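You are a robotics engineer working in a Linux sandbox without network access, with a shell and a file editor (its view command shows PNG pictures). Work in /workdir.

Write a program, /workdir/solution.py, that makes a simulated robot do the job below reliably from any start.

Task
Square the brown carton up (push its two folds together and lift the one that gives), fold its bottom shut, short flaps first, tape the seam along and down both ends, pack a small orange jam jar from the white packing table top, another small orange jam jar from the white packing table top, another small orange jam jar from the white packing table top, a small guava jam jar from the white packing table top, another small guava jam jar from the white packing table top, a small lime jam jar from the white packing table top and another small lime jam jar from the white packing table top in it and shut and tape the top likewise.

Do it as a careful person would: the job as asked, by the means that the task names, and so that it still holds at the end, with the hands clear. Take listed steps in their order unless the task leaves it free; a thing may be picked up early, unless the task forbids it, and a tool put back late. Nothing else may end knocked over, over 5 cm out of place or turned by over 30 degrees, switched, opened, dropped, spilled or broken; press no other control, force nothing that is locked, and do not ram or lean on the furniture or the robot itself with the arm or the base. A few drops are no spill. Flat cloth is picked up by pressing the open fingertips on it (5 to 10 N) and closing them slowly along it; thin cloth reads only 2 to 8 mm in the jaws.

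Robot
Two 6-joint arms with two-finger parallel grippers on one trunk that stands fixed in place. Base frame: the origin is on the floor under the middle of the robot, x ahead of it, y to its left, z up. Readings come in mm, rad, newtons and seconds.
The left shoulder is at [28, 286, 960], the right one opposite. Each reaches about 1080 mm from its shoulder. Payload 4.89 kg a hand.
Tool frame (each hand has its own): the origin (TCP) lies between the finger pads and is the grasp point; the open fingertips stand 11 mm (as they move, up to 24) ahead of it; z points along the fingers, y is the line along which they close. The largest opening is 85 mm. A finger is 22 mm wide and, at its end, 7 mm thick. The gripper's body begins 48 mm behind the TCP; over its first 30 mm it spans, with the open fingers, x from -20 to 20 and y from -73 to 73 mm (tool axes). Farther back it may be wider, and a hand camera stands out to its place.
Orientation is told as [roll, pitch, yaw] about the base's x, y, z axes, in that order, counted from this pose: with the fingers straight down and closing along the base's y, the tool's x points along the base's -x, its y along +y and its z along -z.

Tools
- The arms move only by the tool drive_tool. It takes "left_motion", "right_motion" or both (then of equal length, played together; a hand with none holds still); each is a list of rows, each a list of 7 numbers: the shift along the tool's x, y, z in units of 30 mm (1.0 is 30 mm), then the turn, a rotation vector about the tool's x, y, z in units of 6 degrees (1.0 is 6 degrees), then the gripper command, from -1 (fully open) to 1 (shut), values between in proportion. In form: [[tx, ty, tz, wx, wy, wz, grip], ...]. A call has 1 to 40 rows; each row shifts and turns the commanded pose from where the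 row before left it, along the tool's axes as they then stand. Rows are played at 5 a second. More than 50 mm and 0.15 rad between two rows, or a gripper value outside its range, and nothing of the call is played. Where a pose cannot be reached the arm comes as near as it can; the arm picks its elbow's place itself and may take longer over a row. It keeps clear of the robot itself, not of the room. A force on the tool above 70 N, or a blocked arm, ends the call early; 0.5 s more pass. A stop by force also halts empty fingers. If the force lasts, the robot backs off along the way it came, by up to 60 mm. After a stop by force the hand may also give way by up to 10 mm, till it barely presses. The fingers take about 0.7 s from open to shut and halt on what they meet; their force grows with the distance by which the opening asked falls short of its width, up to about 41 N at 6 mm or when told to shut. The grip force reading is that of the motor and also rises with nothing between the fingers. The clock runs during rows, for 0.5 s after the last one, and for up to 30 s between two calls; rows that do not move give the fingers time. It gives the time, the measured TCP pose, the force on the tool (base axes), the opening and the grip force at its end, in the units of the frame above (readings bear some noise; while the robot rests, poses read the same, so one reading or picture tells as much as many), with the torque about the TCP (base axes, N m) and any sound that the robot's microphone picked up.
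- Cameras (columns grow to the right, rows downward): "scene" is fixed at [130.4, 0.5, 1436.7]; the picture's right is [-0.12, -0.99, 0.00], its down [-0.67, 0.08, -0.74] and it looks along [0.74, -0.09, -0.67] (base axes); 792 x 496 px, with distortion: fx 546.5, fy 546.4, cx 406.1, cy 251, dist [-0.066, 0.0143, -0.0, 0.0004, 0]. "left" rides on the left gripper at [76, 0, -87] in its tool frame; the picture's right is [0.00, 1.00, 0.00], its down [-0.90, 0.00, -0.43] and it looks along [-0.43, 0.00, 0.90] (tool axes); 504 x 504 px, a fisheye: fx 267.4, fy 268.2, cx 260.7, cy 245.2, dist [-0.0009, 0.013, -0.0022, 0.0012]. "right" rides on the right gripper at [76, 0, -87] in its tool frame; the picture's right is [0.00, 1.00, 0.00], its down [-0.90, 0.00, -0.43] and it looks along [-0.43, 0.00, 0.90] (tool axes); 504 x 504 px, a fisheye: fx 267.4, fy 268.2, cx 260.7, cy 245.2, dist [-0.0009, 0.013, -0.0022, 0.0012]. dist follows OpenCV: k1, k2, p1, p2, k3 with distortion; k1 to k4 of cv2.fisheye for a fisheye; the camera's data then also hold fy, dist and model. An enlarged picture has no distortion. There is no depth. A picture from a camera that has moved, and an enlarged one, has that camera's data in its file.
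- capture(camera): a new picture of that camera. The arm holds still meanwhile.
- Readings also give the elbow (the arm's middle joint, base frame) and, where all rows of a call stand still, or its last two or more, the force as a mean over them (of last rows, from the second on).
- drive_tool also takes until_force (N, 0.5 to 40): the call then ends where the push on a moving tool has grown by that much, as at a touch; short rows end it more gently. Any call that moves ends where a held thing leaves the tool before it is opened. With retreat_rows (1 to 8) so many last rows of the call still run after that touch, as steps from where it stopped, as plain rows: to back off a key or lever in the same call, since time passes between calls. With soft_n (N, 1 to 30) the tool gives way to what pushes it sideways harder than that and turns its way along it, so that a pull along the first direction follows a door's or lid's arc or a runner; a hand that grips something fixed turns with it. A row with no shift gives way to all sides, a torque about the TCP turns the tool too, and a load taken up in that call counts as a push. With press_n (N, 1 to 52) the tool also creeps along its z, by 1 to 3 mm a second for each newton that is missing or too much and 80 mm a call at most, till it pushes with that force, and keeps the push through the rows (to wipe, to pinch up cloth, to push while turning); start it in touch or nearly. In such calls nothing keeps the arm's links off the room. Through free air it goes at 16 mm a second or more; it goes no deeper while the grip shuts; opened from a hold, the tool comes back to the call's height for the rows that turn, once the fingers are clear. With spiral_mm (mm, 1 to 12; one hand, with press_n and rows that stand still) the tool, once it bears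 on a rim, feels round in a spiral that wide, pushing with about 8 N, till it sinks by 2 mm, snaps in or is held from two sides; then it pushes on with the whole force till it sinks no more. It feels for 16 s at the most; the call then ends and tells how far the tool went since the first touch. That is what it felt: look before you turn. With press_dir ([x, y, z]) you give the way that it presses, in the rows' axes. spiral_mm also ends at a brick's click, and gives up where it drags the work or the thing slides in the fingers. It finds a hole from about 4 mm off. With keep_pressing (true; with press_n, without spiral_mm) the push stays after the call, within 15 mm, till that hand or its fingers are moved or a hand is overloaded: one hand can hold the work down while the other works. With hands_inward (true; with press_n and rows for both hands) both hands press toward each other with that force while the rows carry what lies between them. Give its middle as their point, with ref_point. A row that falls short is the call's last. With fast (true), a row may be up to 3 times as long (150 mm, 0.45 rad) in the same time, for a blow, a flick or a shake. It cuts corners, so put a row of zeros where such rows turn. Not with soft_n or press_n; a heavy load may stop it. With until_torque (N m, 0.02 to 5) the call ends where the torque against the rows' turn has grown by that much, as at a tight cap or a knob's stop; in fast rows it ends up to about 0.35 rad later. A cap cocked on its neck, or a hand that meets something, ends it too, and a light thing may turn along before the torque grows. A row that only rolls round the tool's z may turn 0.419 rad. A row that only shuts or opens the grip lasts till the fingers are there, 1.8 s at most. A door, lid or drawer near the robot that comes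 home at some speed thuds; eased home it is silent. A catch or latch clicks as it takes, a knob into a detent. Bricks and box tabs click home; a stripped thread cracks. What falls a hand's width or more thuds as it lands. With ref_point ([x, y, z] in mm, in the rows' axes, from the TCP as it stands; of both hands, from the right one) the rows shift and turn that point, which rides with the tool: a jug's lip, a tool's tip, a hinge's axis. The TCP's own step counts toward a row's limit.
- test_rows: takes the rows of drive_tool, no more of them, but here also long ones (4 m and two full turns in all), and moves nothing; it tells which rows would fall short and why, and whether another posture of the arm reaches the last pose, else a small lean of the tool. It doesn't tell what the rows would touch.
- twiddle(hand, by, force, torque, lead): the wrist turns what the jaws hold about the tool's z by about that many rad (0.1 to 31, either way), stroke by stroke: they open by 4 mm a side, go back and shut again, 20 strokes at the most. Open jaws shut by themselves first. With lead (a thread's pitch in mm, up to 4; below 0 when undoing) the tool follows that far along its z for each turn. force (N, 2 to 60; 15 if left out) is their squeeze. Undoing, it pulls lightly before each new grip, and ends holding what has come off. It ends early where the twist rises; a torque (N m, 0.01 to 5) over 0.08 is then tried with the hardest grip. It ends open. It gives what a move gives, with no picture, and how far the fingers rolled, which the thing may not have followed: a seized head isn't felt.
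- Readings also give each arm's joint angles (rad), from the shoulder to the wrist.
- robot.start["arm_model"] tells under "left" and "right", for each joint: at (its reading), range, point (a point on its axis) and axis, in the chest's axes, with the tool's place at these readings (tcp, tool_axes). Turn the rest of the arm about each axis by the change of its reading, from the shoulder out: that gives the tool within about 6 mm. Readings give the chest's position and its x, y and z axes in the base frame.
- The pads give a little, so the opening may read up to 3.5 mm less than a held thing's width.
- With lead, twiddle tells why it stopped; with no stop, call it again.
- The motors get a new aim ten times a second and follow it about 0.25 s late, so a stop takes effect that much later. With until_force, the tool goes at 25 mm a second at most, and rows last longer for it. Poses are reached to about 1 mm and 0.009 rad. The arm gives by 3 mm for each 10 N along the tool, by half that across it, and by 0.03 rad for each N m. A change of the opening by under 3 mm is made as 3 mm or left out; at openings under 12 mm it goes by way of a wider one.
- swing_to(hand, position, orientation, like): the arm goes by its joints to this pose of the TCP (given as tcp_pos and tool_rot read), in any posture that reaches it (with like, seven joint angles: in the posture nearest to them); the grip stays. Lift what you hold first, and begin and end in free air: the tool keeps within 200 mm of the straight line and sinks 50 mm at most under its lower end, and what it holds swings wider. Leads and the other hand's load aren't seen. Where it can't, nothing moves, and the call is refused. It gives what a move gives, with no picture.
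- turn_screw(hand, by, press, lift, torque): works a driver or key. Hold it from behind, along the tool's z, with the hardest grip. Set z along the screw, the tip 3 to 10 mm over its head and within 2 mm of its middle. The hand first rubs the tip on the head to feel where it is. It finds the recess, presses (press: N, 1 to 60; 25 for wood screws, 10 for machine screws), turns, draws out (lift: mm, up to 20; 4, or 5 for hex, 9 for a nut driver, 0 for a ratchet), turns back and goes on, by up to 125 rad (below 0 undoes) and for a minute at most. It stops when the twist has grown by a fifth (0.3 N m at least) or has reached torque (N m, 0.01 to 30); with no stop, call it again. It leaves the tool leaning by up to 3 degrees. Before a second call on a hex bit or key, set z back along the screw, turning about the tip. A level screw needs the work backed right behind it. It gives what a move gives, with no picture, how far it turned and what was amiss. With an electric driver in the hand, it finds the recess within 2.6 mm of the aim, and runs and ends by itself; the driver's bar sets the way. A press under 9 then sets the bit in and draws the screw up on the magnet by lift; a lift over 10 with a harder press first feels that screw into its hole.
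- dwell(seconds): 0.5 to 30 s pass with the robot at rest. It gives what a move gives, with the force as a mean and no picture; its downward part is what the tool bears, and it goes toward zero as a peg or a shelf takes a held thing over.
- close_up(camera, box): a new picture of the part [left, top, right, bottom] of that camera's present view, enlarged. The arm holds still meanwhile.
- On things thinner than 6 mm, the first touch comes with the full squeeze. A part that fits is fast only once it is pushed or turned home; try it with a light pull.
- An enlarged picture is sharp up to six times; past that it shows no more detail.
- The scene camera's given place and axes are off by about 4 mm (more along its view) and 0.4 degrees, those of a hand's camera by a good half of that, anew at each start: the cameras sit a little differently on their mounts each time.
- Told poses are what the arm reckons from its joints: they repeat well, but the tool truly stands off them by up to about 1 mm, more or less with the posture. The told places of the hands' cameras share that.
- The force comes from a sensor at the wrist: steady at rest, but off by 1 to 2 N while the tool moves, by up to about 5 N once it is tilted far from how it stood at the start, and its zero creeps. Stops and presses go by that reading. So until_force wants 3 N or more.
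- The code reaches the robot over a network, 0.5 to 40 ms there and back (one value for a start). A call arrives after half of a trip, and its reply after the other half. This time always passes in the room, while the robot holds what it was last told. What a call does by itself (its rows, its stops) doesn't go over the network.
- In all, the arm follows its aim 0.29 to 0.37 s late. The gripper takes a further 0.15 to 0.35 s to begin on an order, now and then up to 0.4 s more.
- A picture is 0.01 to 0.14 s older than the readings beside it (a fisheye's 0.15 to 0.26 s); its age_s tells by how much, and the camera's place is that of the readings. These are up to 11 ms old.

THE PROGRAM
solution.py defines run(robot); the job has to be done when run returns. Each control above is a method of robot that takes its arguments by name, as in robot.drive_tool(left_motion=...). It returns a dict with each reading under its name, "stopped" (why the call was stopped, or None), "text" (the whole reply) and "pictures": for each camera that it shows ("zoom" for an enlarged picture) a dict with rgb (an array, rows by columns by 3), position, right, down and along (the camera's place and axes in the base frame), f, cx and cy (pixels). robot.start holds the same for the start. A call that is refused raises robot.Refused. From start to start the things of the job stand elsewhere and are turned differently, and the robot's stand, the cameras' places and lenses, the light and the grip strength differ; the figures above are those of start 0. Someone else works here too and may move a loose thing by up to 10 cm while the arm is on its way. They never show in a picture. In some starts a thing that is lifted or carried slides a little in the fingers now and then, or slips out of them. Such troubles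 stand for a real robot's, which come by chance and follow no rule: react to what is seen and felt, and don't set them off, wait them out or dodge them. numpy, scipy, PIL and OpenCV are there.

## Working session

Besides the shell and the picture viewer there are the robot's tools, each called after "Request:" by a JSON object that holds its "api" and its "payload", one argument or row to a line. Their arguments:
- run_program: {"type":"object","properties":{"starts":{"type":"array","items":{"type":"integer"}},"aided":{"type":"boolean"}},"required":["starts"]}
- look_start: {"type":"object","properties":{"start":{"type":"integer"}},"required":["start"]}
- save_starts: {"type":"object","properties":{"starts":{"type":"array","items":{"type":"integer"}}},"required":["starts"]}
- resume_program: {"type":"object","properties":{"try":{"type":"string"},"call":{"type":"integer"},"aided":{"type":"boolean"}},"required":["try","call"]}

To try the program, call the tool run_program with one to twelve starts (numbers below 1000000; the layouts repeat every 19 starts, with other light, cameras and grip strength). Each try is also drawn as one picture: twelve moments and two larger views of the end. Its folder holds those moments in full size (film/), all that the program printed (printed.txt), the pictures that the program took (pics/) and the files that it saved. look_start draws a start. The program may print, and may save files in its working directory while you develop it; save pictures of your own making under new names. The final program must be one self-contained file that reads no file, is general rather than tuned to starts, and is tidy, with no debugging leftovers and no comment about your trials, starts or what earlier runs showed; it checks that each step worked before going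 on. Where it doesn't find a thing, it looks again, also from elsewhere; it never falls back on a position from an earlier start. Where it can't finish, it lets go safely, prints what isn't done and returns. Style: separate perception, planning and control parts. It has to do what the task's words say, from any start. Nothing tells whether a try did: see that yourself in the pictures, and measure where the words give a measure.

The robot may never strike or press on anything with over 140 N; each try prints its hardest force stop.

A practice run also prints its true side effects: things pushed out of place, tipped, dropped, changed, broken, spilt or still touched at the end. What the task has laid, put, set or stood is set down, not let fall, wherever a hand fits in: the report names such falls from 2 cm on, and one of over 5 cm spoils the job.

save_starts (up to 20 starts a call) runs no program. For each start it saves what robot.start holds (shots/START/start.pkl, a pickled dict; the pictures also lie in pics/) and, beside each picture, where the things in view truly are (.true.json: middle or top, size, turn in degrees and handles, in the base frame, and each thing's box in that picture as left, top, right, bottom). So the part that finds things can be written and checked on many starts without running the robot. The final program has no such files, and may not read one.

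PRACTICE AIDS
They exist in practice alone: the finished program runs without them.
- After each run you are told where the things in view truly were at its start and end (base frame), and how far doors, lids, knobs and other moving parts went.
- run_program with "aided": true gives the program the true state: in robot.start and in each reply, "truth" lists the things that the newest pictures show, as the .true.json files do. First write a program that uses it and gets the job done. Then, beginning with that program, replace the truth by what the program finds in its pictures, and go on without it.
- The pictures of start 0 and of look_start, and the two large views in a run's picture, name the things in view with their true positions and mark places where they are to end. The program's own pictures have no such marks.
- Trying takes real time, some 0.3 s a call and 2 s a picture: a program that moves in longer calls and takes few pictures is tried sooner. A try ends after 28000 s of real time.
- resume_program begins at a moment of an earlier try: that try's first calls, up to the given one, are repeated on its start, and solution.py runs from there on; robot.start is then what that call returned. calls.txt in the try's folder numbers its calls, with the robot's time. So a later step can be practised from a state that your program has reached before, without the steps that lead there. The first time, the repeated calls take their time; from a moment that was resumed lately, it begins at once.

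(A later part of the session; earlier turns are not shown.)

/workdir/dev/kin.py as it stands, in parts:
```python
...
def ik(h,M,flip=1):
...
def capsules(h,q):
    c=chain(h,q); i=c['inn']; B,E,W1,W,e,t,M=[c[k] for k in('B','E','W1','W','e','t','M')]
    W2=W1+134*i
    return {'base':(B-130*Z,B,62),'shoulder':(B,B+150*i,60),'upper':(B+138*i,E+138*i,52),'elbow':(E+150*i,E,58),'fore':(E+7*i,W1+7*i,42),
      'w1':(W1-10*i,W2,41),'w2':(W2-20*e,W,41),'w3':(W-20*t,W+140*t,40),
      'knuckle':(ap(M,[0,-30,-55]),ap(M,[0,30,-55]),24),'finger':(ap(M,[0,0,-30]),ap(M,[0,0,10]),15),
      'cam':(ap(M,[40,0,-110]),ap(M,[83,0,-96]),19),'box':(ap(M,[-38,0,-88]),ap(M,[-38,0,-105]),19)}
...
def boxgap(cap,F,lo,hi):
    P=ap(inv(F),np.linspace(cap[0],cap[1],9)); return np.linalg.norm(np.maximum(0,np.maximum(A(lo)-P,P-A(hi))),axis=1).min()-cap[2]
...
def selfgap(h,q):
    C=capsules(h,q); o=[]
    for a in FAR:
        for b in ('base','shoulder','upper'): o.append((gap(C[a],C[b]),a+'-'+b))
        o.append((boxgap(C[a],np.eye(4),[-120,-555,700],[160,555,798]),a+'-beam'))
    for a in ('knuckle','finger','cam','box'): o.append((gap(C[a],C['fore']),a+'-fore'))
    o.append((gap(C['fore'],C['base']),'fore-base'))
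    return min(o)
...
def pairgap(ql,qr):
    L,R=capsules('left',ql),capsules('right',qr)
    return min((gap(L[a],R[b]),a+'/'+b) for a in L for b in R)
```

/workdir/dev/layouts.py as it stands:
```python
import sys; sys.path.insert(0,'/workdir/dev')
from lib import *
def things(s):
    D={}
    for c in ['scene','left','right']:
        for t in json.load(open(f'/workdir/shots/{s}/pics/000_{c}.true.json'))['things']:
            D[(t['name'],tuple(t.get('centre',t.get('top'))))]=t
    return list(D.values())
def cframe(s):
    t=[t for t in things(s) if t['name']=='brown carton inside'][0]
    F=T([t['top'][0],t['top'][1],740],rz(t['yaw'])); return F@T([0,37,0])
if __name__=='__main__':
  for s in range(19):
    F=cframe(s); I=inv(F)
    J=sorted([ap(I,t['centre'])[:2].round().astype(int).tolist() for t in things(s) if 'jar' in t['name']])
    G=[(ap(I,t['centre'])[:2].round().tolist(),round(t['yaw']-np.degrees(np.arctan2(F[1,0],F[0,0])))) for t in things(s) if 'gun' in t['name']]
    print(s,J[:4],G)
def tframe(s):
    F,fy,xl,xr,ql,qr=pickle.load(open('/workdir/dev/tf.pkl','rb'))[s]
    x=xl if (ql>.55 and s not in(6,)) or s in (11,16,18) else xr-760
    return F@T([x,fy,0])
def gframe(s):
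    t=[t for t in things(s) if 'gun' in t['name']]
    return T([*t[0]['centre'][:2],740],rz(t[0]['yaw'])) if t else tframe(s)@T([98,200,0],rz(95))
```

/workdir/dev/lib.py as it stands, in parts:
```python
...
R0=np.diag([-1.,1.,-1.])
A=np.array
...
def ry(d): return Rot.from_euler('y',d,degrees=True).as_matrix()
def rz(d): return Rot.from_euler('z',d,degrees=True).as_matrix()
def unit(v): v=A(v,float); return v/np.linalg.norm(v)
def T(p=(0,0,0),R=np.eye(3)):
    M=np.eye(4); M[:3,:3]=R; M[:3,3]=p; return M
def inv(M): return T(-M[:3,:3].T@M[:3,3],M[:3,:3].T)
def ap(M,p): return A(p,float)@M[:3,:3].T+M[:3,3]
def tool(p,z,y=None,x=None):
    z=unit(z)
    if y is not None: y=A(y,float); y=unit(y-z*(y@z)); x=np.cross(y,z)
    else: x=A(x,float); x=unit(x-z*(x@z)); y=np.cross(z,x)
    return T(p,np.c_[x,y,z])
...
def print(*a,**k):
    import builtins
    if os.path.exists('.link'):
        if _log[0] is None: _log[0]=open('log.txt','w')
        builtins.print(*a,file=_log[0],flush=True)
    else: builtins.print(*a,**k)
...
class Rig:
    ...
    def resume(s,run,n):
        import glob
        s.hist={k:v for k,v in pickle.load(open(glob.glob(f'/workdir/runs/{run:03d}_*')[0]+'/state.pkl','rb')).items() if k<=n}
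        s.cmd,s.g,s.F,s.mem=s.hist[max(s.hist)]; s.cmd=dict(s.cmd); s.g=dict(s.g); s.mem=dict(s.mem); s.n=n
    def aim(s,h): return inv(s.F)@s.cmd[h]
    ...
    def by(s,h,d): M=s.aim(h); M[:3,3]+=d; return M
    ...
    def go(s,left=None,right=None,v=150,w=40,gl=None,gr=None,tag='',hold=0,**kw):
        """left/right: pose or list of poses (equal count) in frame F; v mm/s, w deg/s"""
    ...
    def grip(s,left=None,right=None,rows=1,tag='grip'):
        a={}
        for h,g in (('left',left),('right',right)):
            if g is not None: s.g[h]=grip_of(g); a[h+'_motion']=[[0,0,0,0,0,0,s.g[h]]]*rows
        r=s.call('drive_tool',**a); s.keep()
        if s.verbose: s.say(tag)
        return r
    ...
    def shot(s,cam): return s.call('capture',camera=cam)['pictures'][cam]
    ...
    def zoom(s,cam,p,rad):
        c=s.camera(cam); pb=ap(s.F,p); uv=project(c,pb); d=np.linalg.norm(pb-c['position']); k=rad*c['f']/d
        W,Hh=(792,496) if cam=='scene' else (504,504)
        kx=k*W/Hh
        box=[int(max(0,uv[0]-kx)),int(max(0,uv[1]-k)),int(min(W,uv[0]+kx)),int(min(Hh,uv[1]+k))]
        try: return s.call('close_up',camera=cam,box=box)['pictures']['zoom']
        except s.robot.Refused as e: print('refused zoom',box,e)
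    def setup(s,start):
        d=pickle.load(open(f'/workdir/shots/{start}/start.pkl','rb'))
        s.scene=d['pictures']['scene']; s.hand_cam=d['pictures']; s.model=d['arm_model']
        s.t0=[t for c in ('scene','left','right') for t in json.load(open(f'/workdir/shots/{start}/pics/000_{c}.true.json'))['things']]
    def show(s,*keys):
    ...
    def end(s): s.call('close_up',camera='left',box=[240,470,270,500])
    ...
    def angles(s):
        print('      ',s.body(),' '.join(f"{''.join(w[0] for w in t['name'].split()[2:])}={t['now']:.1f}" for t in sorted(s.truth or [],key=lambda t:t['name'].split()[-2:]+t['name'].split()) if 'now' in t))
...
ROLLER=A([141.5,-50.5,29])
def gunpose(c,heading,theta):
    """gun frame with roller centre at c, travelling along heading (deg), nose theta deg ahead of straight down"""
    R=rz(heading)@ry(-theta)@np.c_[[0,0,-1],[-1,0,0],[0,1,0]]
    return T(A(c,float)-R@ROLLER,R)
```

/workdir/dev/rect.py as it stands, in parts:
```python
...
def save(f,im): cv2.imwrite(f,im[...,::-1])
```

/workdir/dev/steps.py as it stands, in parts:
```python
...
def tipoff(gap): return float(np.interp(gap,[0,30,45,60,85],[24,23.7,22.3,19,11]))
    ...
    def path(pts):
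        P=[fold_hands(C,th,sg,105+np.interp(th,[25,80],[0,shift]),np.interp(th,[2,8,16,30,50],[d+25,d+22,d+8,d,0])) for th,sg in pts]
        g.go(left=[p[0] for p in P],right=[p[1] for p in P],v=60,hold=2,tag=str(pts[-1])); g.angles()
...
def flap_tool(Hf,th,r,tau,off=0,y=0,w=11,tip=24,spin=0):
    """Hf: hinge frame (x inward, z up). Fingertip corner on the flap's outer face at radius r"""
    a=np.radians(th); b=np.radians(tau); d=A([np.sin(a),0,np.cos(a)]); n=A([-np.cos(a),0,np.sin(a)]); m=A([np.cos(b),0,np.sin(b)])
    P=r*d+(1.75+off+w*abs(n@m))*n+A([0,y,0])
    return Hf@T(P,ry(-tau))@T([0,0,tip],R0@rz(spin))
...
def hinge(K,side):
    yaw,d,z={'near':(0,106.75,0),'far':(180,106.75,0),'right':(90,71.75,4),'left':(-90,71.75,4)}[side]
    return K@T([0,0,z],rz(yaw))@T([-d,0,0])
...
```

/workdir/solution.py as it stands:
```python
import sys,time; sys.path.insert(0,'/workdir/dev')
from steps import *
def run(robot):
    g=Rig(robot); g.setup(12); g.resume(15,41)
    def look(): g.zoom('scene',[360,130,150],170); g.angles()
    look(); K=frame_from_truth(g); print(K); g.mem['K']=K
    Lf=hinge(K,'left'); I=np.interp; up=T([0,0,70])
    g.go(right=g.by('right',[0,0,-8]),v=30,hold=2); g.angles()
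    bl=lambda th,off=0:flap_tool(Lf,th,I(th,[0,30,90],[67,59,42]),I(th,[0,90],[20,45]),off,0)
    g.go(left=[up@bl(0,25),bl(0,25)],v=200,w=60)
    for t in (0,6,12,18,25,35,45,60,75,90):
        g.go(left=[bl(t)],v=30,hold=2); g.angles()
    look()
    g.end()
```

```bash
cd /workdir
cat runs/009_start12/solution.py; cat runs/009_start12/log.txt | head -12 | cut -c1-200
```

```text
import sys,time; sys.path.insert(0,'/workdir/dev')
from lib import *
from layouts import *
from kin import *
def run(robot):
    g=Rig(robot); g.setup(12); g.F=cframe(12); G=inv(g.F)@gframe(12)
    GR=T([-45,-15,33],ry(-20)@R0@rz(180))
    g.go(left=[lerp(g.aim('left'),G@T([-45,-15,153],rz(-90)@R0),1),G@GR@T([0,0,-120])],gl=55,v=200,w=60)
    g.go(left=G@GR); g.grip(left=0,rows=2)
    g.go(left=T([0,0,120])@G@GR,v=100,hold=2)
    hand=lambda v,z,th: gunpose([10,v,z],90,th)@GR
    g.go(left=hand(-30,100,0),right=down([170,0,80],0),gr=60,w=30,hold=2); print(g.q('left'))
    g.go(right=down([170,0,10],0),until_force=6,v=20)
    g.go(right=g.by('right',[0,0,-3]),hold=2)
    g.go(left=hand(-30,32,0),hold=2)
    g.go(left=hand(-30,0,0),until_force=5,v=15,tag='touch'); z=g.aim('left')[2,3]-hand(-30,0,0)[2,3]; print('z',z)
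    z-=3
    g.go(left=hand(-30,z,0),hold=2); g.zoom('scene',[10,0,20],70)
    for v in (-25,-15,0,30):
        g.go(left=hand(v,z,0),v=30,hold=0,tag=f'v{v}')
    g.zoom('scene',[10,0,20],70)
    g.go(left=hand(30,z+20,0),v=30,hold=2,tag='up'); g.zoom('scene',[10,0,20],70)
    g.go(left=hand(70,z+20,0),v=30,hold=0,tag='on'); g.go(left=hand(110,z+40,0),v=30,hold=2,tag='on'); g.zoom('scene',[10,40,20],90)
    g.go(left=hand(70,z+40,0),v=30,hold=2,tag='back'); g.zoom('scene',[10,40,20],90)
    g.go(left=hand(70,z,0),v=30,hold=2,tag='down')
    g.go(left=hand(95,z,0),v=30,hold=2,tag='on'); g.zoom('scene',[10,40,20],90)
    for th in (20,35,42):
        g.go(left=hand(95,z,th),w=15,hold=2,tag=f'th{th}')
    g.zoom('scene',[10,40,20],90)
    g.go(left=hand(115,z+60,20),v=30,hold=2,tag='up'); g.zoom('scene',[10,40,20],90)
    g.show('tape')
    g.end()
[1] t=4  L p[-191.5   41.7  145.9] f[-0.1  1.2  0.8] g55.2/0 R p[ 214.6 -279.6  236.9] f[-0.4 -0.1  0. ] g85.1/0
[2] t=6  L p[-188.    83.2   32.9] f[0.2 0.6 0.8] g55.2/0 R p[ 214.7 -279.6  236.9] f[-0.4  0.1  0. ] g85.1/0
[3] t=8 grip L p[-188.2   82.9   33. ] f[0.1 0.4 1.1] g22.1/40 R p[ 214.7 -279.6  236.9] f[-0.2  0.2 -0.7] g85.1/0
[4] t=10  L p[-188.1   82.4  152.7] f[ 0.1  1.1 -3.4] g22.1/40 R p[ 214.6 -279.6  236.9] f[-0.2  0.2 -0.3] g85.1/0
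[5] t=15  L p[  5.9 -66.5 285.9] f[-0.9  0.9 -7.9] g22.1/40 R p[169.8   0.6  79.5] f[-0.5 -0.5 -0.5] g60.5/0
[ 0.5  0.4  0.   2.1  3.8  1.5 -0. ]
[6] t=19  L p[  5.6 -66.5 286.4] f[-1.1  1.3 -7.9] g22.1/40 R p[170.1   0.9  29.4] f[-0.4  0.4  0.1] g60.5/0 stopped in row 15 (right hand): TOUCH
[7] t=20  L p[  5.4 -66.7 286.4] f[-0.9  1.3 -7.6] g22.1/40 R p[170.1   1.1  29.1] f[-1.2 -0.9  5.7] g60.5/1
[8] t=22  L p[  6.  -66.5 218.4] f[-1.3  1.7 -7.8] g22.1/40 R p[170.1   1.1  29.1] f[-1.  -0.6  5.7] g60.5/1
[9] t=23 touch L p[  5.8 -66.7 211.8] f[-1.2  1.  -7.8] g22.1/40 R p[169.7   1.   30.8] f[-0.7 -0.1  1. ] g60.5/0 stopped in row 5 (left hand): TOUCH
z 25.309090909090855
[10] t=24  L p[  5.5 -66.1 210.6] f[-1.3  0.8 -1. ] g22.1/40 R p[169.7   1.1  31.2] f[-0.8 -0.4  2.3] g60.5/0
```

```bash
cd /workdir && cat >> dev/steps.py <<'E'
GR=T([-45,-15,33],ry(-20)@R0@rz(180))
def two_tips(K,P1,P2,lean):
    """fingertips' lower corners at P1,P2 (K frame); tool leans to the right of P1->P2, camera on that side"""
    P1,P2=A(P1,float),A(P2,float); d=unit(P2-P1); gap=np.linalg.norm(P2-P1)-7
    side=unit(np.cross(d,[0,0,1])); upv=np.cross(side,d); a=np.radians(lean)
    z=-(np.cos(a)*upv+np.sin(a)*side); x=np.cos(a)*side-np.sin(a)*upv
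    return K@tool((P1+P2)/2-11*x-tipoff(gap)*z,z,x=x),gap
def gun_from_truth(g):
    t=[t for t in g.truth if 'gun' in t['name']][0]; return inv(g.F)@T([*t['centre'][:2],740],rz(t['yaw']))
E
cat > dev/chk.py <<'E'
from steps import *
F=tframe(12)
K=T([356,132,153],rz(85)); Rr=hinge(K,'right'); Lf=hinge(K,'left')
def c(n,l,r):
    ql,qr=ik('left',F@l),ik('right',F@r); print(n,np.round(ql,2),np.round(qr,2),[(round(x[0]),x[1]) for x in(selfgap('left',ql),selfgap('right',qr),pairgap(ql,qr))])
    return qr
B=flap_tool(Lf,90,42,45)
c('r0',B,flap_tool(Rr,0,67,20,25,-50,tip=22)); c('r1',B,flap_tool(Rr,90,58,35,0,-50,tip=22))
for s in (1,-1):
  for lean in (35,45):
    M,gap=two_tips(K,[25,14*s,5.75],[75,-14*s,5.75],lean); print(s,lean,gap); c('hold',B,M)
    for cc,th in (([-120,0,-45],20),([-110,0,17],10),([-50,0,18],0)):
        G=K@gunpose(cc,0,th); qr=c('  gun',G@GR,M); print('     ',min((round(boxgap(cp,F@G,[-153,-63,0],[153,63,58])),k) for k,cp in capsules('right',qr).items()))
E
cd dev && python3 chk.py
```

```text
r0 [ 0.2  0.4  2.1  3.2  1.1 -0.5] [ 0.2  0.8  0.9  1.5  1.3 -2.1] [(154, 'cam-fore'), (164, 'cam-fore'), (141, 'finger/finger')]
r1 [ 0.2  0.4  2.1  3.2  1.1 -0.5] [ 0.3  0.8  1.1  1.6  1.  -2.1] [(154, 'cam-fore'), (182, 'cam-fore'), (48, 'finger/finger')]
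1 35 50.30619512757761
hold [ 0.2  0.4  2.1  3.2  1.1 -0.5] [ 0.3  0.6  1.4  2.1  1.  -1.5] [(154, 'cam-fore'), (174, 'cam-fore'), (33, 'finger/finger')]
  gun [ 0.8  0.5  2.1  3.9  1.6 -0.4] [ 0.3  0.6  1.4  2.1  1.  -1.5] [(116, 'cam-fore'), (174, 'cam-fore'), (98, 'finger/w2')]
      (43, 'w2')
  gun [ 0.6  0.3  2.1  3.6  1.4 -0.2] [ 0.3  0.6  1.4  2.1  1.  -1.5] [(138, 'cam-fore'), (174, 'cam-fore'), (33, 'finger/w2')]
      (5, 'w2')
  gun [ 0.4  0.3  2.   3.5  1.1 -0.2] [ 0.3  0.6  1.4  2.1  1.  -1.5] [(162, 'cam-fore'), (174, 'cam-fore'), (27, 'finger/w2')]
      (4, 'w2')
1 45 50.30619512757761
hold [ 0.2  0.4  2.1  3.2  1.1 -0.5] [ 0.2  0.7  1.5  2.2  0.8 -1.5] [(154, 'cam-fore'), (187, 'cam-fore'), (34, 'finger/finger')]
  gun [ 0.8  0.5  2.1  3.9  1.6 -0.4] [ 0.2  0.7  1.5  2.2  0.8 -1.5] [(116, 'cam-fore'), (187, 'cam-fore'), (88, 'finger/w2')]
      (45, 'w2')
  gun [ 0.6  0.3  2.1  3.6  1.4 -0.2] [ 0.2  0.7  1.5  2.2  0.8 -1.5] [(138, 'cam-fore'), (187, 'cam-fore'), (45, 'finger/w2')]
      (30, 'w2')
  gun [ 0.4  0.3  2.   3.5  1.1 -0.2] [ 0.2  0.7  1.5  2.2  0.8 -1.5] [(162, 'cam-fore'), (187, 'cam-fore'), (55, 'finger/w2')]
      (15, 'knuckle')
-1 35 50.30619512757761
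hold [ 0.2  0.4  2.1  3.2  1.1 -0.5] [ 0.3  1.   0.7  1.1  1.2 -2.5] [(154, 'cam-fore'), (180, 'box-fore'), (31, 'finger/finger')]
  gun [ 0.8  0.5  2.1  3.9  1.6 -0.4] [ 0.3  1.   0.7  1.1  1.2 -2.5] [(116, 'cam-fore'), (180, 'box-fore'), (69, 'box/elbow')]
      (45, 'upper')
  gun [ 0.6  0.3  2.1  3.6  1.4 -0.2] [ 0.3  1.   0.7  1.1  1.2 -2.5] [(138, 'cam-fore'), (180, 'box-fore'), (66, 'box/elbow')]
      (3, 'elbow')
  gun [ 0.4  0.3  2.   3.5  1.1 -0.2] [ 0.3  1.   0.7  1.1  1.2 -2.5] [(162, 'cam-fore'), (180, 'box-fore'), (101, 'finger/w2')]
      (41, 'w2')
-1 45 50.30619512757761
hold [ 0.2  0.4  2.1  3.2  1.1 -0.5] [ 0.3  1.1  0.4  0.9  1.1 -2.6] [(154, 'cam-fore'), (182, 'box-fore'), (34, 'finger/finger')]
  gun [ 0.8  0.5  2.1  3.9  1.6 -0.4] [ 0.3  1.1  0.4  0.9  1.1 -2.6] [(116, 'cam-fore'), (182, 'box-fore'), (14, 'box/elbow')]
      (-23, 'elbow')
  gun [ 0.6  0.3  2.1  3.6  1.4 -0.2] [ 0.3  1.1  0.4  0.9  1.1 -2.6] [(138, 'cam-fore'), (182, 'box-fore'), (10, 'knuckle/elbow')]
      (-30, 'elbow')
  gun [ 0.4  0.3  2.   3.5  1.1 -0.2] [ 0.3  1.1  0.4  0.9  1.1 -2.6] [(162, 'cam-fore'), (182, 'box-fore'), (98, 'knuckle/elbow')]
      (64, 'knuckle')
```

```bash
cd /workdir && cat > solution.py <<'E'
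import sys,time; sys.path.insert(0,'/workdir/dev')
from steps import *
def run(robot):
    g=Rig(robot); g.setup(12); g.resume(16,55); K=g.mem['K']
    def look(): g.zoom('scene',[360,130,150],170); g.angles()
    Rr=hinge(K,'right'); I=np.interp; up=T([0,0,70])
    g.go(left=g.by('left',[0,0,-8]),v=30,hold=2); g.angles()
    ar=lambda th,off=0:flap_tool(Rr,th,I(th,[0,30,90],[67,62,57]),I(th,[0,90],[15,45]),off,-50,tip=tipoff(50))
    g.go(right=g.by('right',[0,0,110]),v=150); g.angles()
    g.go(right=[up@ar(0,25),ar(0,25)],gr=50,v=200,w=60)
    for t in (0,15,30,50,70,90):
        g.go(right=[ar(t)],v=40,hold=1); g.angles()
    hold=lambda z1,z2,y=14:two_tips(K,[25,y,5.75+z1],[75,-14,5.75+z2],45)[0]
    g.go(right=[hold(7,0,-12),hold(7,0),hold(-3,-3)],v=40,w=20,hold=2); look()
    g.go(left=g.by('left',[-100,0,100])); look()
    g.go(left=T([98,150,220],rz(95-90)@R0),gl=55,v=200,w=60); g.shot('left'); G=gun_from_truth(g); print(G)
    g.go(left=G@GR@T([0,0,-120]),v=200,w=60); g.go(left=G@GR); g.grip(left=0,rows=2)
    g.go(left=T([0,0,150])@G@GR,v=100)
    hand=lambda x,z,th: K@gunpose([x,0,z],0,th)@GR
    g.go(left=T([-130,-40,60])@hand(-150,-45,20),w=40); g.go(left=hand(-150,-45,20),hold=2); look()
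    g.zoom('scene',ap(K,[-110,0,-20]),90)
    g.end()
E
```

```text
(no output)
```

Request:
{"api": "resume_program", "payload": {
  "try": "016_start12",
  "call": 55,
  "aided": true
}}

```text
start 12: the program crashed; ended at 119 s after 15 calls; force stops 0; side effects: parcel back bottom is still touched; parcel front bottom is still touched; picture: runs/017_start12/film.png
truly, at the start (base frame, mm): brown carton middle [582.0, 14.0, 742.0], turned -35.0 degrees; small orange jam jar middle [832.0, -280.0, 766.0], turned -36.0 degrees; brown carton inside top [560.0, -16.0, 813.0], turned -35.0 degrees; small orange jam jar middle [811.0, -145.0, 766.0], turned -53.0 degrees; small orange jam jar middle [767.0, -218.0, 766.0], turned -56.0 degrees; small guava jam jar middle [903.0, -209.0, 766.0], turned -46.0 degrees; small guava jam jar middle [848.0, -90.0, 766.0], turned -47.0 degrees; small lime jam jar middle [899.0, -42.0, 766.0], turned -34.0 degrees; small lime jam jar middle [975.0, -122.0, 766.0], turned -31.0 degrees; brown carton back bottom flap middle [650.0, -131.0, 751.0], turned to 0.0 degrees (shut 90.0, open 0.0); red tape gun middle [492.0, 234.0, 769.0], turned 50.0 degrees; brown carton left top flap middle [596.0, 96.0, 748.0], turned to 0.0 degrees (shut 90.0, open 0.0); brown carton front top flap middle [627.0, 78.0, 742.0], turned to 0.0 degrees (shut 90.0, open 0.0); brown carton left wall middle [553.0, 34.0, 748.0], turned to 2.0 degrees (shut 90.0, open 0.0); brown carton back wall middle [696.0, -67.0, 751.0], turned to 178.0 degrees (shut 90.0, open 0.0); brown carton front bottom flap middle [536.0, -50.0, 742.0], turned to 0.0 degrees (shut 90.0, open 0.0)
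truly, at the end (base frame, mm): brown carton middle [675.0, -51.0, 854.0], turned 40.0 degrees; small orange jam jar middle [832.0, -280.0, 766.0], turned -36.0 degrees; brown carton inside top [628.0, 3.0, 891.0], turned 40.0 degrees; small orange jam jar middle [811.0, -145.0, 766.0], turned -53.0 degrees; small orange jam jar middle [767.0, -218.0, 766.0], turned -56.0 degrees; small guava jam jar middle [903.0, -209.0, 766.0], turned -46.0 degrees; small guava jam jar middle [848.0, -90.0, 766.0], turned -47.0 degrees; small lime jam jar middle [899.0, -42.0, 766.0], turned -34.0 degrees; small lime jam jar middle [975.0, -122.0, 766.0], turned -31.0 degrees; brown carton front bottom flap middle [652.0, -24.0, 898.0], turned to 89.0 degrees (shut 90.0, open 0.0); brown carton back bottom flap middle [606.0, 32.0, 898.0], turned to 89.2 degrees (shut 90.0, open 0.0); brown carton back wall middle [583.0, 59.0, 854.0], turned to 90.5 degrees (shut 90.0, open 0.0); brown carton left bottom flap middle [575.0, -42.0, 893.0], turned to 89.6 degrees (shut 90.0, open 0.0); brown carton right top flap middle [711.0, 73.0, 779.0], turned to -0.0 degrees (shut 90.0, open 0.0); brown carton front top flap middle [675.0, -51.0, 775.0], turned to 0.1 degrees (shut 90.0, open 0.0); brown carton left wall middle [547.0, -65.0, 854.0], turned to 89.5 degrees (shut 90.0, open 0.0)
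truly, parts that move: brown carton back bottom flap turns from 90 (shut) to 0 (open) degrees: 0 at the start, 0 to 91 on the way, 89.2 at the end; brown carton left top flap turns from 90 (shut) to 0 (open) degrees: 0 at the start, 0 to 0 on the way, 0 at the end; brown carton front top flap turns from 90 (shut) to 0 (open) degrees: 0 at the start, 0 to 0.1 on the way, 0.1 at the end; brown carton left wall turns from 90 (shut) to 0 (open) degrees: 2 at the start, 2 to 89.7 on the way, 89.5 at the end; brown carton back wall turns from 90 (shut) to 0 (open) degrees: 178 at the start, 90.3 to 178 on the way, 90.5 at the end; brown carton front bottom flap turns from 90 (shut) to 0 (open) degrees: 0 at the start, 0 to 90 on the way, 89 at the end; brown carton left bottom flap turns from 90 (shut) to 0 (open) degrees: 94.2 at the start, 89.6 to 102.1 on the way, 89.6 at the end; brown carton right bottom flap turns from 90 (shut) to 0 (open) degrees: 93.5 at the start, 89.6 to 101 on the way, 89.6 at the end
Traceback (most recent call last):
  File "solution.py", line 16, in run
    g.go(left=T([98,150,220],rz(95-90)@R0),gl=55,v=200,w=60); g.shot('left'); G=gun_from_truth(g); print(G)
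                                                                                ~~~~~~~~~~~~~~^^^
  File "/workdir/dev/steps.py", line 105, in gun_from_truth
    t=[t for t in g.truth if 'gun' in t['name']][0]; return inv(g.F)@T([*t['centre'][:2],740],rz(t['yaw']))
      ~~~~~~~~~~~~~~~~~~~~~~~~~~~~~~~~~~~~~~~~~~^^^
IndexError: list index out of range
```

```bash
cd /workdir && ./lg 46; ./mz 3 600 -6:-1
```

```text
/workdir/runs/017_start12
[56] t=99  L p[308.7 135.9 182.5] f[ 2.5 -1.8 10.1] g0.0/30 R p[375.3 127.8 153.9] f[-2.3  0.6  3.9] g85.1/0
       c[427.9 126.1 114. ] yaw85 tilt90 bw=90.4 bbf=91.0 fbf=0.0 lbf=101.9 rbf=100.9 lw=89.6 rw=89.6
[57] t=101  L p[308.4 135.9 182.9] f[ 0.8 -2.2 11.5] g0.0/29 R p[375.8 127.5 261.3] f[-0.7 -0.3 -0.6] g85.1/0
       c[427.2 125.4 114. ] yaw85 tilt90 bw=90.4 bbf=90.3 fbf=0.0 lbf=90.0 rbf=90.0 lw=89.6 rw=89.6
[58] t=103  L p[308.4 135.9 182.9] f[ 0.9 -2.6 11.6] g0.0/30 R p[475.1 172.3 245. ] f[-0.4  0.8  0.9] g50.4/0
[59] t=104  L p[308.4 135.9 182.9] f[ 1.  -2.1 11.5] g0.0/30 R p[450.  174.4 245.3] f[0.1 0.7 0.5] g50.4/0
       c[427.2 125.4 114. ] yaw85 tilt90 bw=90.4 bbf=90.3 fbf=0.0 lbf=90.0 rbf=90.0 lw=89.6 rw=89.6
[60] t=106  L p[307.  136.2 183.3] f[-3.1 -1.7 12.1] g0.0/30 R p[434.6 176.1 242.5] f[4.4 1.  0.4] g50.4/0
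       c[426.5 126.1 114. ] yaw85 tilt90 bw=90.4 bbf=90.3 fbf=12.1 lbf=90.0 rbf=90.0 lw=89.6 rw=89.6
[61] t=107  L p[306.8 136.2 183.3] f[-3.7 -1.3 12.3] g0.0/30 R p[418.9 177.5 235.6] f[ 5.2 -0.1  2. ] g50.4/0
       c[426.5 126.1 114. ] yaw85 tilt90 bw=90.4 bbf=90.3 fbf=26.5 lbf=90.0 rbf=90.0 lw=89.6 rw=89.6
[62] t=109  L p[307.  136.2 183.3] f[-3.  -1.7 12. ] g0.0/30 R p[400.7 179.2 218.6] f[4.5 1.3 2.6] g50.4/1
       c[426.5 126.1 114. ] yaw85 tilt90 bw=90.4 bbf=90.3 fbf=47.0 lbf=90.0 rbf=90.0 lw=89.6 rw=89.6
[63] t=110  L p[307.6 136.2 182.8] f[-0.2 -1.5 10.9] g0.0/30 R p[392.8 179.9 203.1] f[-0.1  0.8  7.9] g50.4/1
       c[427.2 125.4 114. ] yaw85 tilt90 bw=90.4 bbf=90.3 fbf=64.2 lbf=90.0 rbf=90.0 lw=89.6 rw=89.6
[64] t=112  L p[307.6 136.2 182.8] f[ 0.1 -1.3 11. ] g0.0/30 R p[390.4 180.2 184.1] f[-0.1  1.6  6.5] g50.4/1
       c[427.2 125.4 114. ] yaw85 tilt90 bw=90.4 bbf=90.3 fbf=86.9 lbf=90.0 rbf=90.0 lw=89.6 rw=89.6
[65] t=115  L p[307.2 136.2 182.7] f[-0.5 -0.4 11.8] g0.0/30 R p[366.5 179.4 181.1] f[0.9 3.3 5.8] g50.4/1
       c[426.5 126.1 114. ] yaw85 tilt90 bw=90.5 bbf=90.3 fbf=90.0 lbf=90.0 rbf=90.0 lw=89.5 rw=89.5
[67] t=117  L p[207.4 136.4 275.9] f[ 0.1 -0.2 -3. ] g0.0/32 R p[366.6 179.4 182.4] f[1.8 2.5 7.4] g50.4/1
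       c[426.5 126.1 114. ] yaw85 tilt90 bw=90.5 bbf=89.2 fbf=89.0 lbf=89.6 rbf=89.6 rw=89.5 rtf=-0.0
[69] t=119  L p[ 96.2 150.2 220.9] f[ 0.8 -0.1  0.3] g55.2/0 R p[366.6 179.4 182.4] f[-0.   2.1  8.6] g50.4/1
['074_zoom.png', '088_zoom.png', '090_zoom.png']
```

View /workdir/view/m.png

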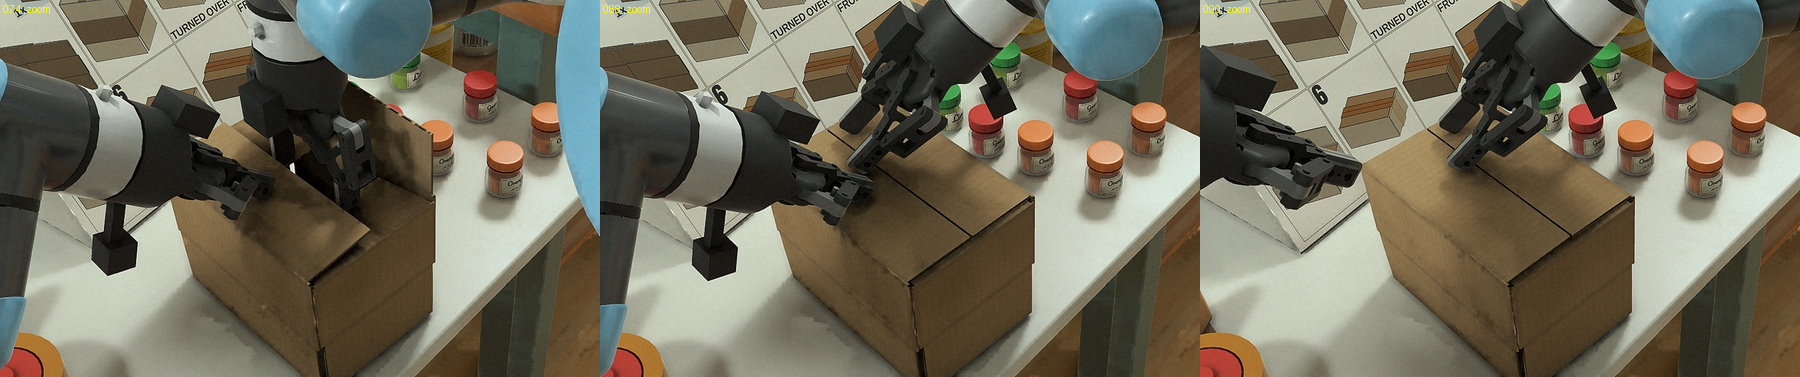

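```bash
cd /workdir
cat > solution.py <<'E'
import sys,time; sys.path.insert(0,'/workdir/dev')
from steps import *
def run(robot):
    g=Rig(robot); g.setup(12); g.resume(17,69); K=g.mem['K']
    def look(): g.zoom('scene',[360,130,150],170); g.angles()
    G=inv(g.F)@gframe(12)
    g.go(right=g.by('right',[0,0,-3]),hold=2)
    g.go(left=G@GR@T([0,0,-120]),v=200,w=60); g.go(left=G@GR); g.grip(left=0,rows=2)
    g.go(left=T([0,0,150])@G@GR,v=100)
    hand=lambda x,z,th: K@gunpose([x,0,z],0,th)@GR
    g.go(left=T([-130,-40,60])@hand(-150,-45,20),w=40); g.go(left=hand(-150,-45,20),hold=2); look()
    def near(x=-110,z=-20): g.zoom('scene',ap(K,[x,0,z]),80)
    near()
    g.go(left=hand(-110,-45,20),until_force=4,v=15,tag='touch'); x=(inv(K)@g.aim('left')@inv(GR)@T(ROLLER))[0,3]; print('x',x); x+=1; g.mem['x']=x
    g.go(left=hand(x,-45,20),hold=2); near()
    g.go(left=hand(x,-25,20),v=25,hold=1); g.go(left=hand(x,-2,20),v=25,hold=1); near(); g.angles()
    r=-x-108.5+1
    for a in (30,60,90):
        g.go(left=[hand(-106.5-(r+1)*np.cos(np.radians(b)),3+r*np.sin(np.radians(b)),20-b/4.5) for b in (a-15,a)],v=20,hold=1)
    g.go(left=hand(-80,3+r,0),v=25,hold=1);g.go(left=hand(-50,3+r,0),v=25,hold=1); near(-90,0); g.angles(); g.show('tape')
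    g.end()
E
```

```text
(no output)
```

Request:
{"api": "resume_program", "payload": {
  "try": "017_start12",
  "call": 69,
  "aided": true
}}

```text
start 12: the program ran to its end; ended at 154 s after 22 calls; force stops 0; side effects: parcel back bottom is still touched; parcel front bottom is still touched; parcel gun is still touched; picture: runs/018_start12/film.png
truly, at the start (base frame, mm): brown carton middle [582.0, 14.0, 742.0], turned -35.0 degrees; small orange jam jar middle [832.0, -280.0, 766.0], turned -36.0 degrees; brown carton inside top [560.0, -16.0, 813.0], turned -35.0 degrees; small orange jam jar middle [811.0, -145.0, 766.0], turned -53.0 degrees; small orange jam jar middle [767.0, -218.0, 766.0], turned -56.0 degrees; small guava jam jar middle [903.0, -209.0, 766.0], turned -46.0 degrees; small guava jam jar middle [848.0, -90.0, 766.0], turned -47.0 degrees; small lime jam jar middle [899.0, -42.0, 766.0], turned -34.0 degrees; small lime jam jar middle [975.0, -122.0, 766.0], turned -31.0 degrees; brown carton back bottom flap middle [650.0, -131.0, 751.0], turned to 0.0 degrees (shut 90.0, open 0.0); red tape gun middle [492.0, 234.0, 769.0], turned 50.0 degrees; brown carton left top flap middle [596.0, 96.0, 748.0], turned to 0.0 degrees (shut 90.0, open 0.0); brown carton front top flap middle [627.0, 78.0, 742.0], turned to 0.0 degrees (shut 90.0, open 0.0); brown carton left wall middle [553.0, 34.0, 748.0], turned to 2.0 degrees (shut 90.0, open 0.0); brown carton back wall middle [696.0, -67.0, 751.0], turned to 178.0 degrees (shut 90.0, open 0.0); brown carton front bottom flap middle [536.0, -50.0, 742.0], turned to 0.0 degrees (shut 90.0, open 0.0)
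truly, at the end (base frame, mm): brown carton middle [701.0, -30.0, 854.0], turned 40.0 degrees; small orange jam jar middle [832.0, -280.0, 766.0], turned -36.0 degrees; brown carton inside top [655.0, 25.0, 891.0], turned 40.0 degrees; small orange jam jar middle [767.0, -218.0, 766.0], turned -56.0 degrees; small guava jam jar middle [903.0, -209.0, 766.0], turned -46.0 degrees; small lime jam jar middle [975.0, -122.0, 766.0], turned -31.0 degrees; brown carton front bottom flap middle [678.0, -2.0, 899.0], turned to 87.0 degrees (shut 90.0, open 0.0); brown carton back bottom flap middle [632.0, 53.0, 899.0], turned to 87.1 degrees (shut 90.0, open 0.0); red tape gun middle [543.0, -68.0, 1051.0], turned -137.0 degrees; brown carton left bottom flap middle [601.0, -21.0, 894.0], turned to 89.5 degrees (shut 90.0, open 0.0); brown carton back wall middle [609.0, 80.0, 854.0], turned to 90.1 degrees (shut 90.0, open 0.0); brown carton left wall middle [573.0, -43.0, 854.0], turned to 90.0 degrees (shut 90.0, open 0.0); brown carton front top flap middle [701.0, -29.0, 775.0], turned to 0.5 degrees (shut 90.0, open 0.0); brown carton back top flap middle [609.0, 80.0, 775.0], turned to 1.2 degrees (shut 90.0, open 0.0); brown carton left top flap middle [573.0, -43.0, 779.0], turned to 0.0 degrees (shut 90.0, open 0.0); carton leaflet middle [927.0, 168.0, 873.0], turned -39.0 degrees
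truly, parts that move: brown carton back bottom flap turns from 90 (shut) to 0 (open) degrees: 0 at the start, 0 to 91 on the way, 87.1 at the end; brown carton left top flap turns from 90 (shut) to 0 (open) degrees: 0 at the start, 0 to 0 on the way, 0 at the end; brown carton front top flap turns from 90 (shut) to 0 (open) degrees: 0 at the start, -0.1 to 0.6 on the way, 0.5 at the end; brown carton left wall turns from 90 (shut) to 0 (open) degrees: 2 at the start, 2 to 90 on the way, 90 at the end; brown carton back wall turns from 90 (shut) to 0 (open) degrees: 178 at the start, 90.1 to 178 on the way, 90.1 at the end; brown carton front bottom flap turns from 90 (shut) to 0 (open) degrees: 0 at the start, 0 to 90.3 on the way, 87 at the end; brown carton left bottom flap turns from 90 (shut) to 0 (open) degrees: 102 at the start, 89.5 to 102 on the way, 89.5 at the end; brown carton right bottom flap turns from 90 (shut) to 0 (open) degrees: 100.9 at the start, 89.5 to 100.9 on the way, 89.5 at the end
```

```bash
cd /workdir && ./lg 46; ./mz 3 600 -6:-1
```

```text
/workdir/runs/018_start12
[70] t=120  L p[ 96.2 150.5 221.1] f[ 1.1 -0.4  0. ] g55.2/0 R p[367.1 179.3 181.1] f[-1.1  3.  12.7] g50.4/1
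[71] t=123  L p[116.4 113.7 145.7] f[0.4 1.2 0.8] g55.2/0 R p[367.2 179.3 180.9] f[-0.3  2.8 12.6] g50.4/1
[72] t=124  L p[112.7 155.   33.5] f[0.4 0.8 1.4] g55.2/0 R p[367.2 179.2 180.9] f[-1.3  2.7 12.9] g50.4/1
[73] t=126 grip L p[112.8 154.8  34. ] f[1.1 1.4 0.7] g22.1/40 R p[367.2 179.2 180.9] f[-0.1  2.7 12.5] g50.4/1
[74] t=128  L p[112.4 154.8 183.3] f[ 0.8  1.1 -3.6] g22.1/40 R p[367.2 179.3 180.9] f[-0.4  3.  12.5] g50.4/1
[75] t=132  L p[ 197.3 -154.2  331.7] f[-0.6  0.6 -8.8] g22.1/40 R p[367.2 179.3 180.9] f[-0.1  2.5 12.3] g50.4/1
[76] t=134  L p[ 328.  -113.5  271.6] f[-0.8 -0.1 -8.9] g22.1/40 R p[367.3 179.2 180.9] f[-0.6  2.8 12.5] g50.4/0
       c[427.2 125.4 114. ] yaw85 tilt90 bw=90.5 bbf=90.3 fbf=90.3 lbf=90.0 rbf=90.0 rw=89.5
[79] t=138 touch L p[331.  -78.6 272.5] f[-0.4 -0.3 -8.2] g22.1/40 R p[367.3 179.4 183.7] f[0.4 1.7 6. ] g50.4/1 stopped in row 14 (left hand): TOUCH
x -115.00000000000018
[80] t=139  L p[330.8 -78.4 272.5] f[-0.6 -2.1 -8.1] g22.1/40 R p[367.3 179.7 183.8] f[-0.1  1.6  6.3] g50.4/1
[82] t=141  L p[330.5 -78.2 292.3] f[-1.3 -2.7 -8.9] g22.1/40 R p[367.3 179.8 183.8] f[0.1 2.3 6.2] g50.4/1
[83] t=142  L p[330.6 -78.1 315.6] f[-1.1 -2.8 -8.9] g22.1/40 R p[367.3 179.9 183.8] f[0.8 2.3 6.6] g50.4/1
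       c[427.2 126.8 114. ] yaw85 tilt90 bw=90.5 bbf=87.7 fbf=87.3 lbf=89.5 rbf=89.5 ftf=0.5
[85] t=145  L p[332.7 -57.7 334.6] f[-1.  -2.8 -7.7] g22.1/39 R p[367.3 179.9 183.9] f[0.5 2.8 6.5] g50.4/1 heard: rip
[86] t=147  L p[334.1 -34.4 345.3] f[-0.6 -4.1 -5.6] g22.1/40 R p[367.3 179.9 183.9] f[0.1 3.  6.4] g50.4/1 heard: rip
[87] t=150  L p[336.6  -9.8 352. ] f[-0.8 -4.4 -5.1] g22.1/40 R p[367.3 179.9 183.9] f[0.3 3.  6. ] g50.4/1
[88] t=152  L p[338.6  14.6 353.7] f[-0.9 -8.8 -0.4] g23.2/40 R p[367.  180.4 184.1] f[-0.1  4.9  6.2] g50.4/1
[89] t=154  L p[341.5  44.1 353.7] f[ -1.3 -10.2   1.1] g24.0/40 R p[367.  180.4 184.3] f[-0.7  4.8  6.4] g50.9/1
       c[430.  159.4 114. ] yaw85 tilt90 bw=90.1 bbf=87.1 fbf=87.0 lbf=89.5 rbf=89.5 lw=90.0
      red tape gun c[345.2  20.8 311. ] yaw-92 size=[307.0, 125.0, 58.0] tilt=90 foot_top_z=[890.0, 1211.0]
['103_zoom.png', '104_zoom.png', '107_zoom.png', '111_zoom.png', '118_zoom.png']
```

View /workdir/view/m.png

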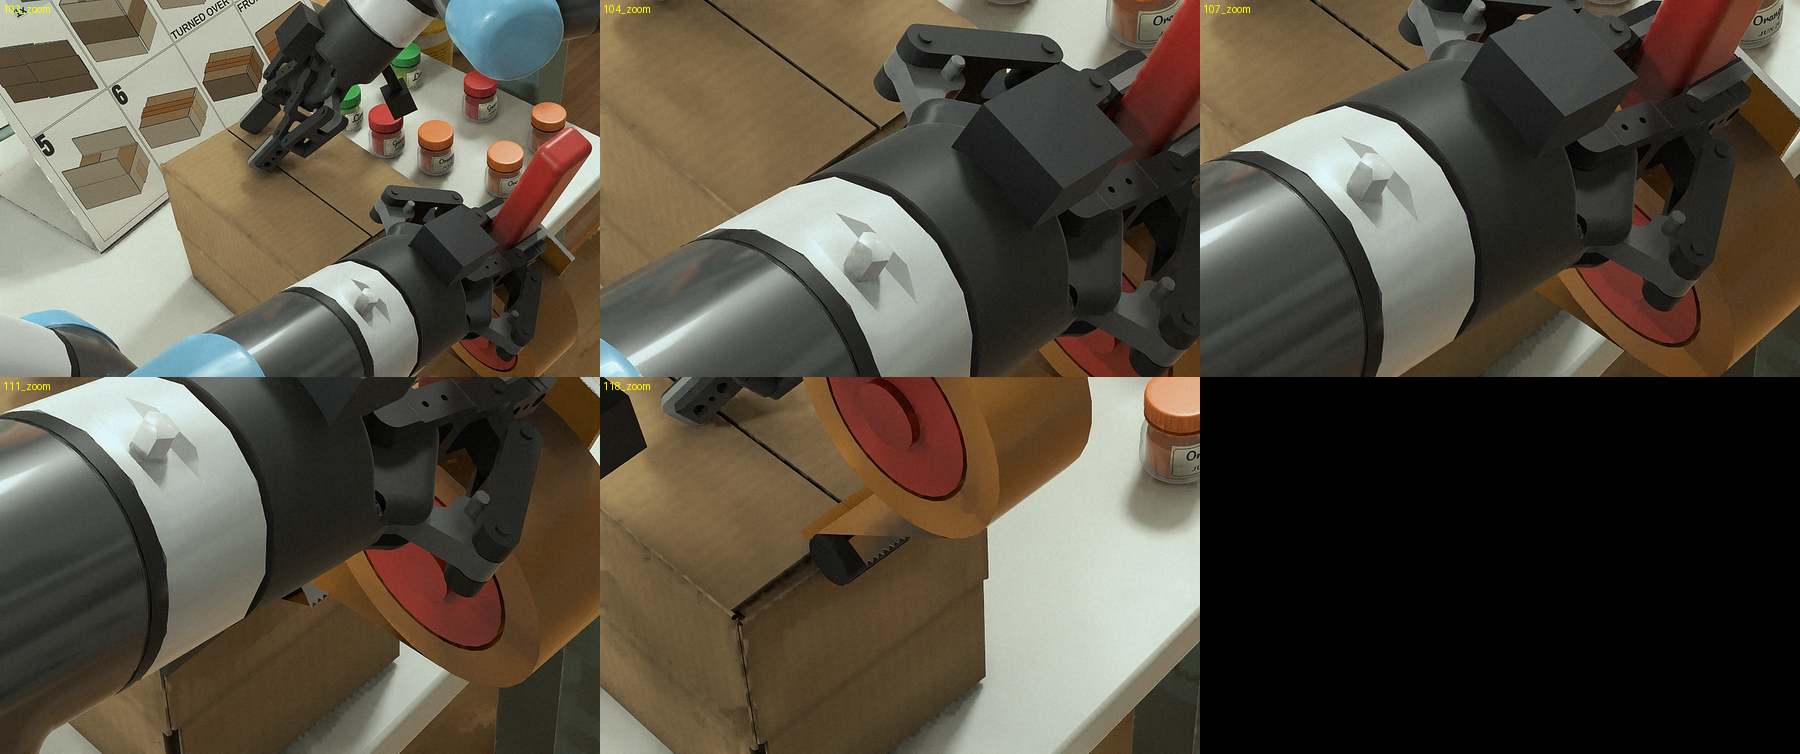

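```bash
cd /workdir
python3 -c "
from PIL import Image
a=Image.open('runs/018_start12/pics/118_zoom.png'); print(a.size)
a.crop((200,120,560,345)).resize((1080,675),Image.LANCZOS).save('view/m.png')"; ls runs/018_start12/film; cat runs/018_start12/printed.txt | head
```

```text
(792, 498)
00_97s.png
01_103s.png
02_103s.png
03_109s.png
04_115s.png
05_123s.png
06_123s.png
07_132s.png
08_141s.png
09_150s.png
10_150s.png
11_154s.png
```

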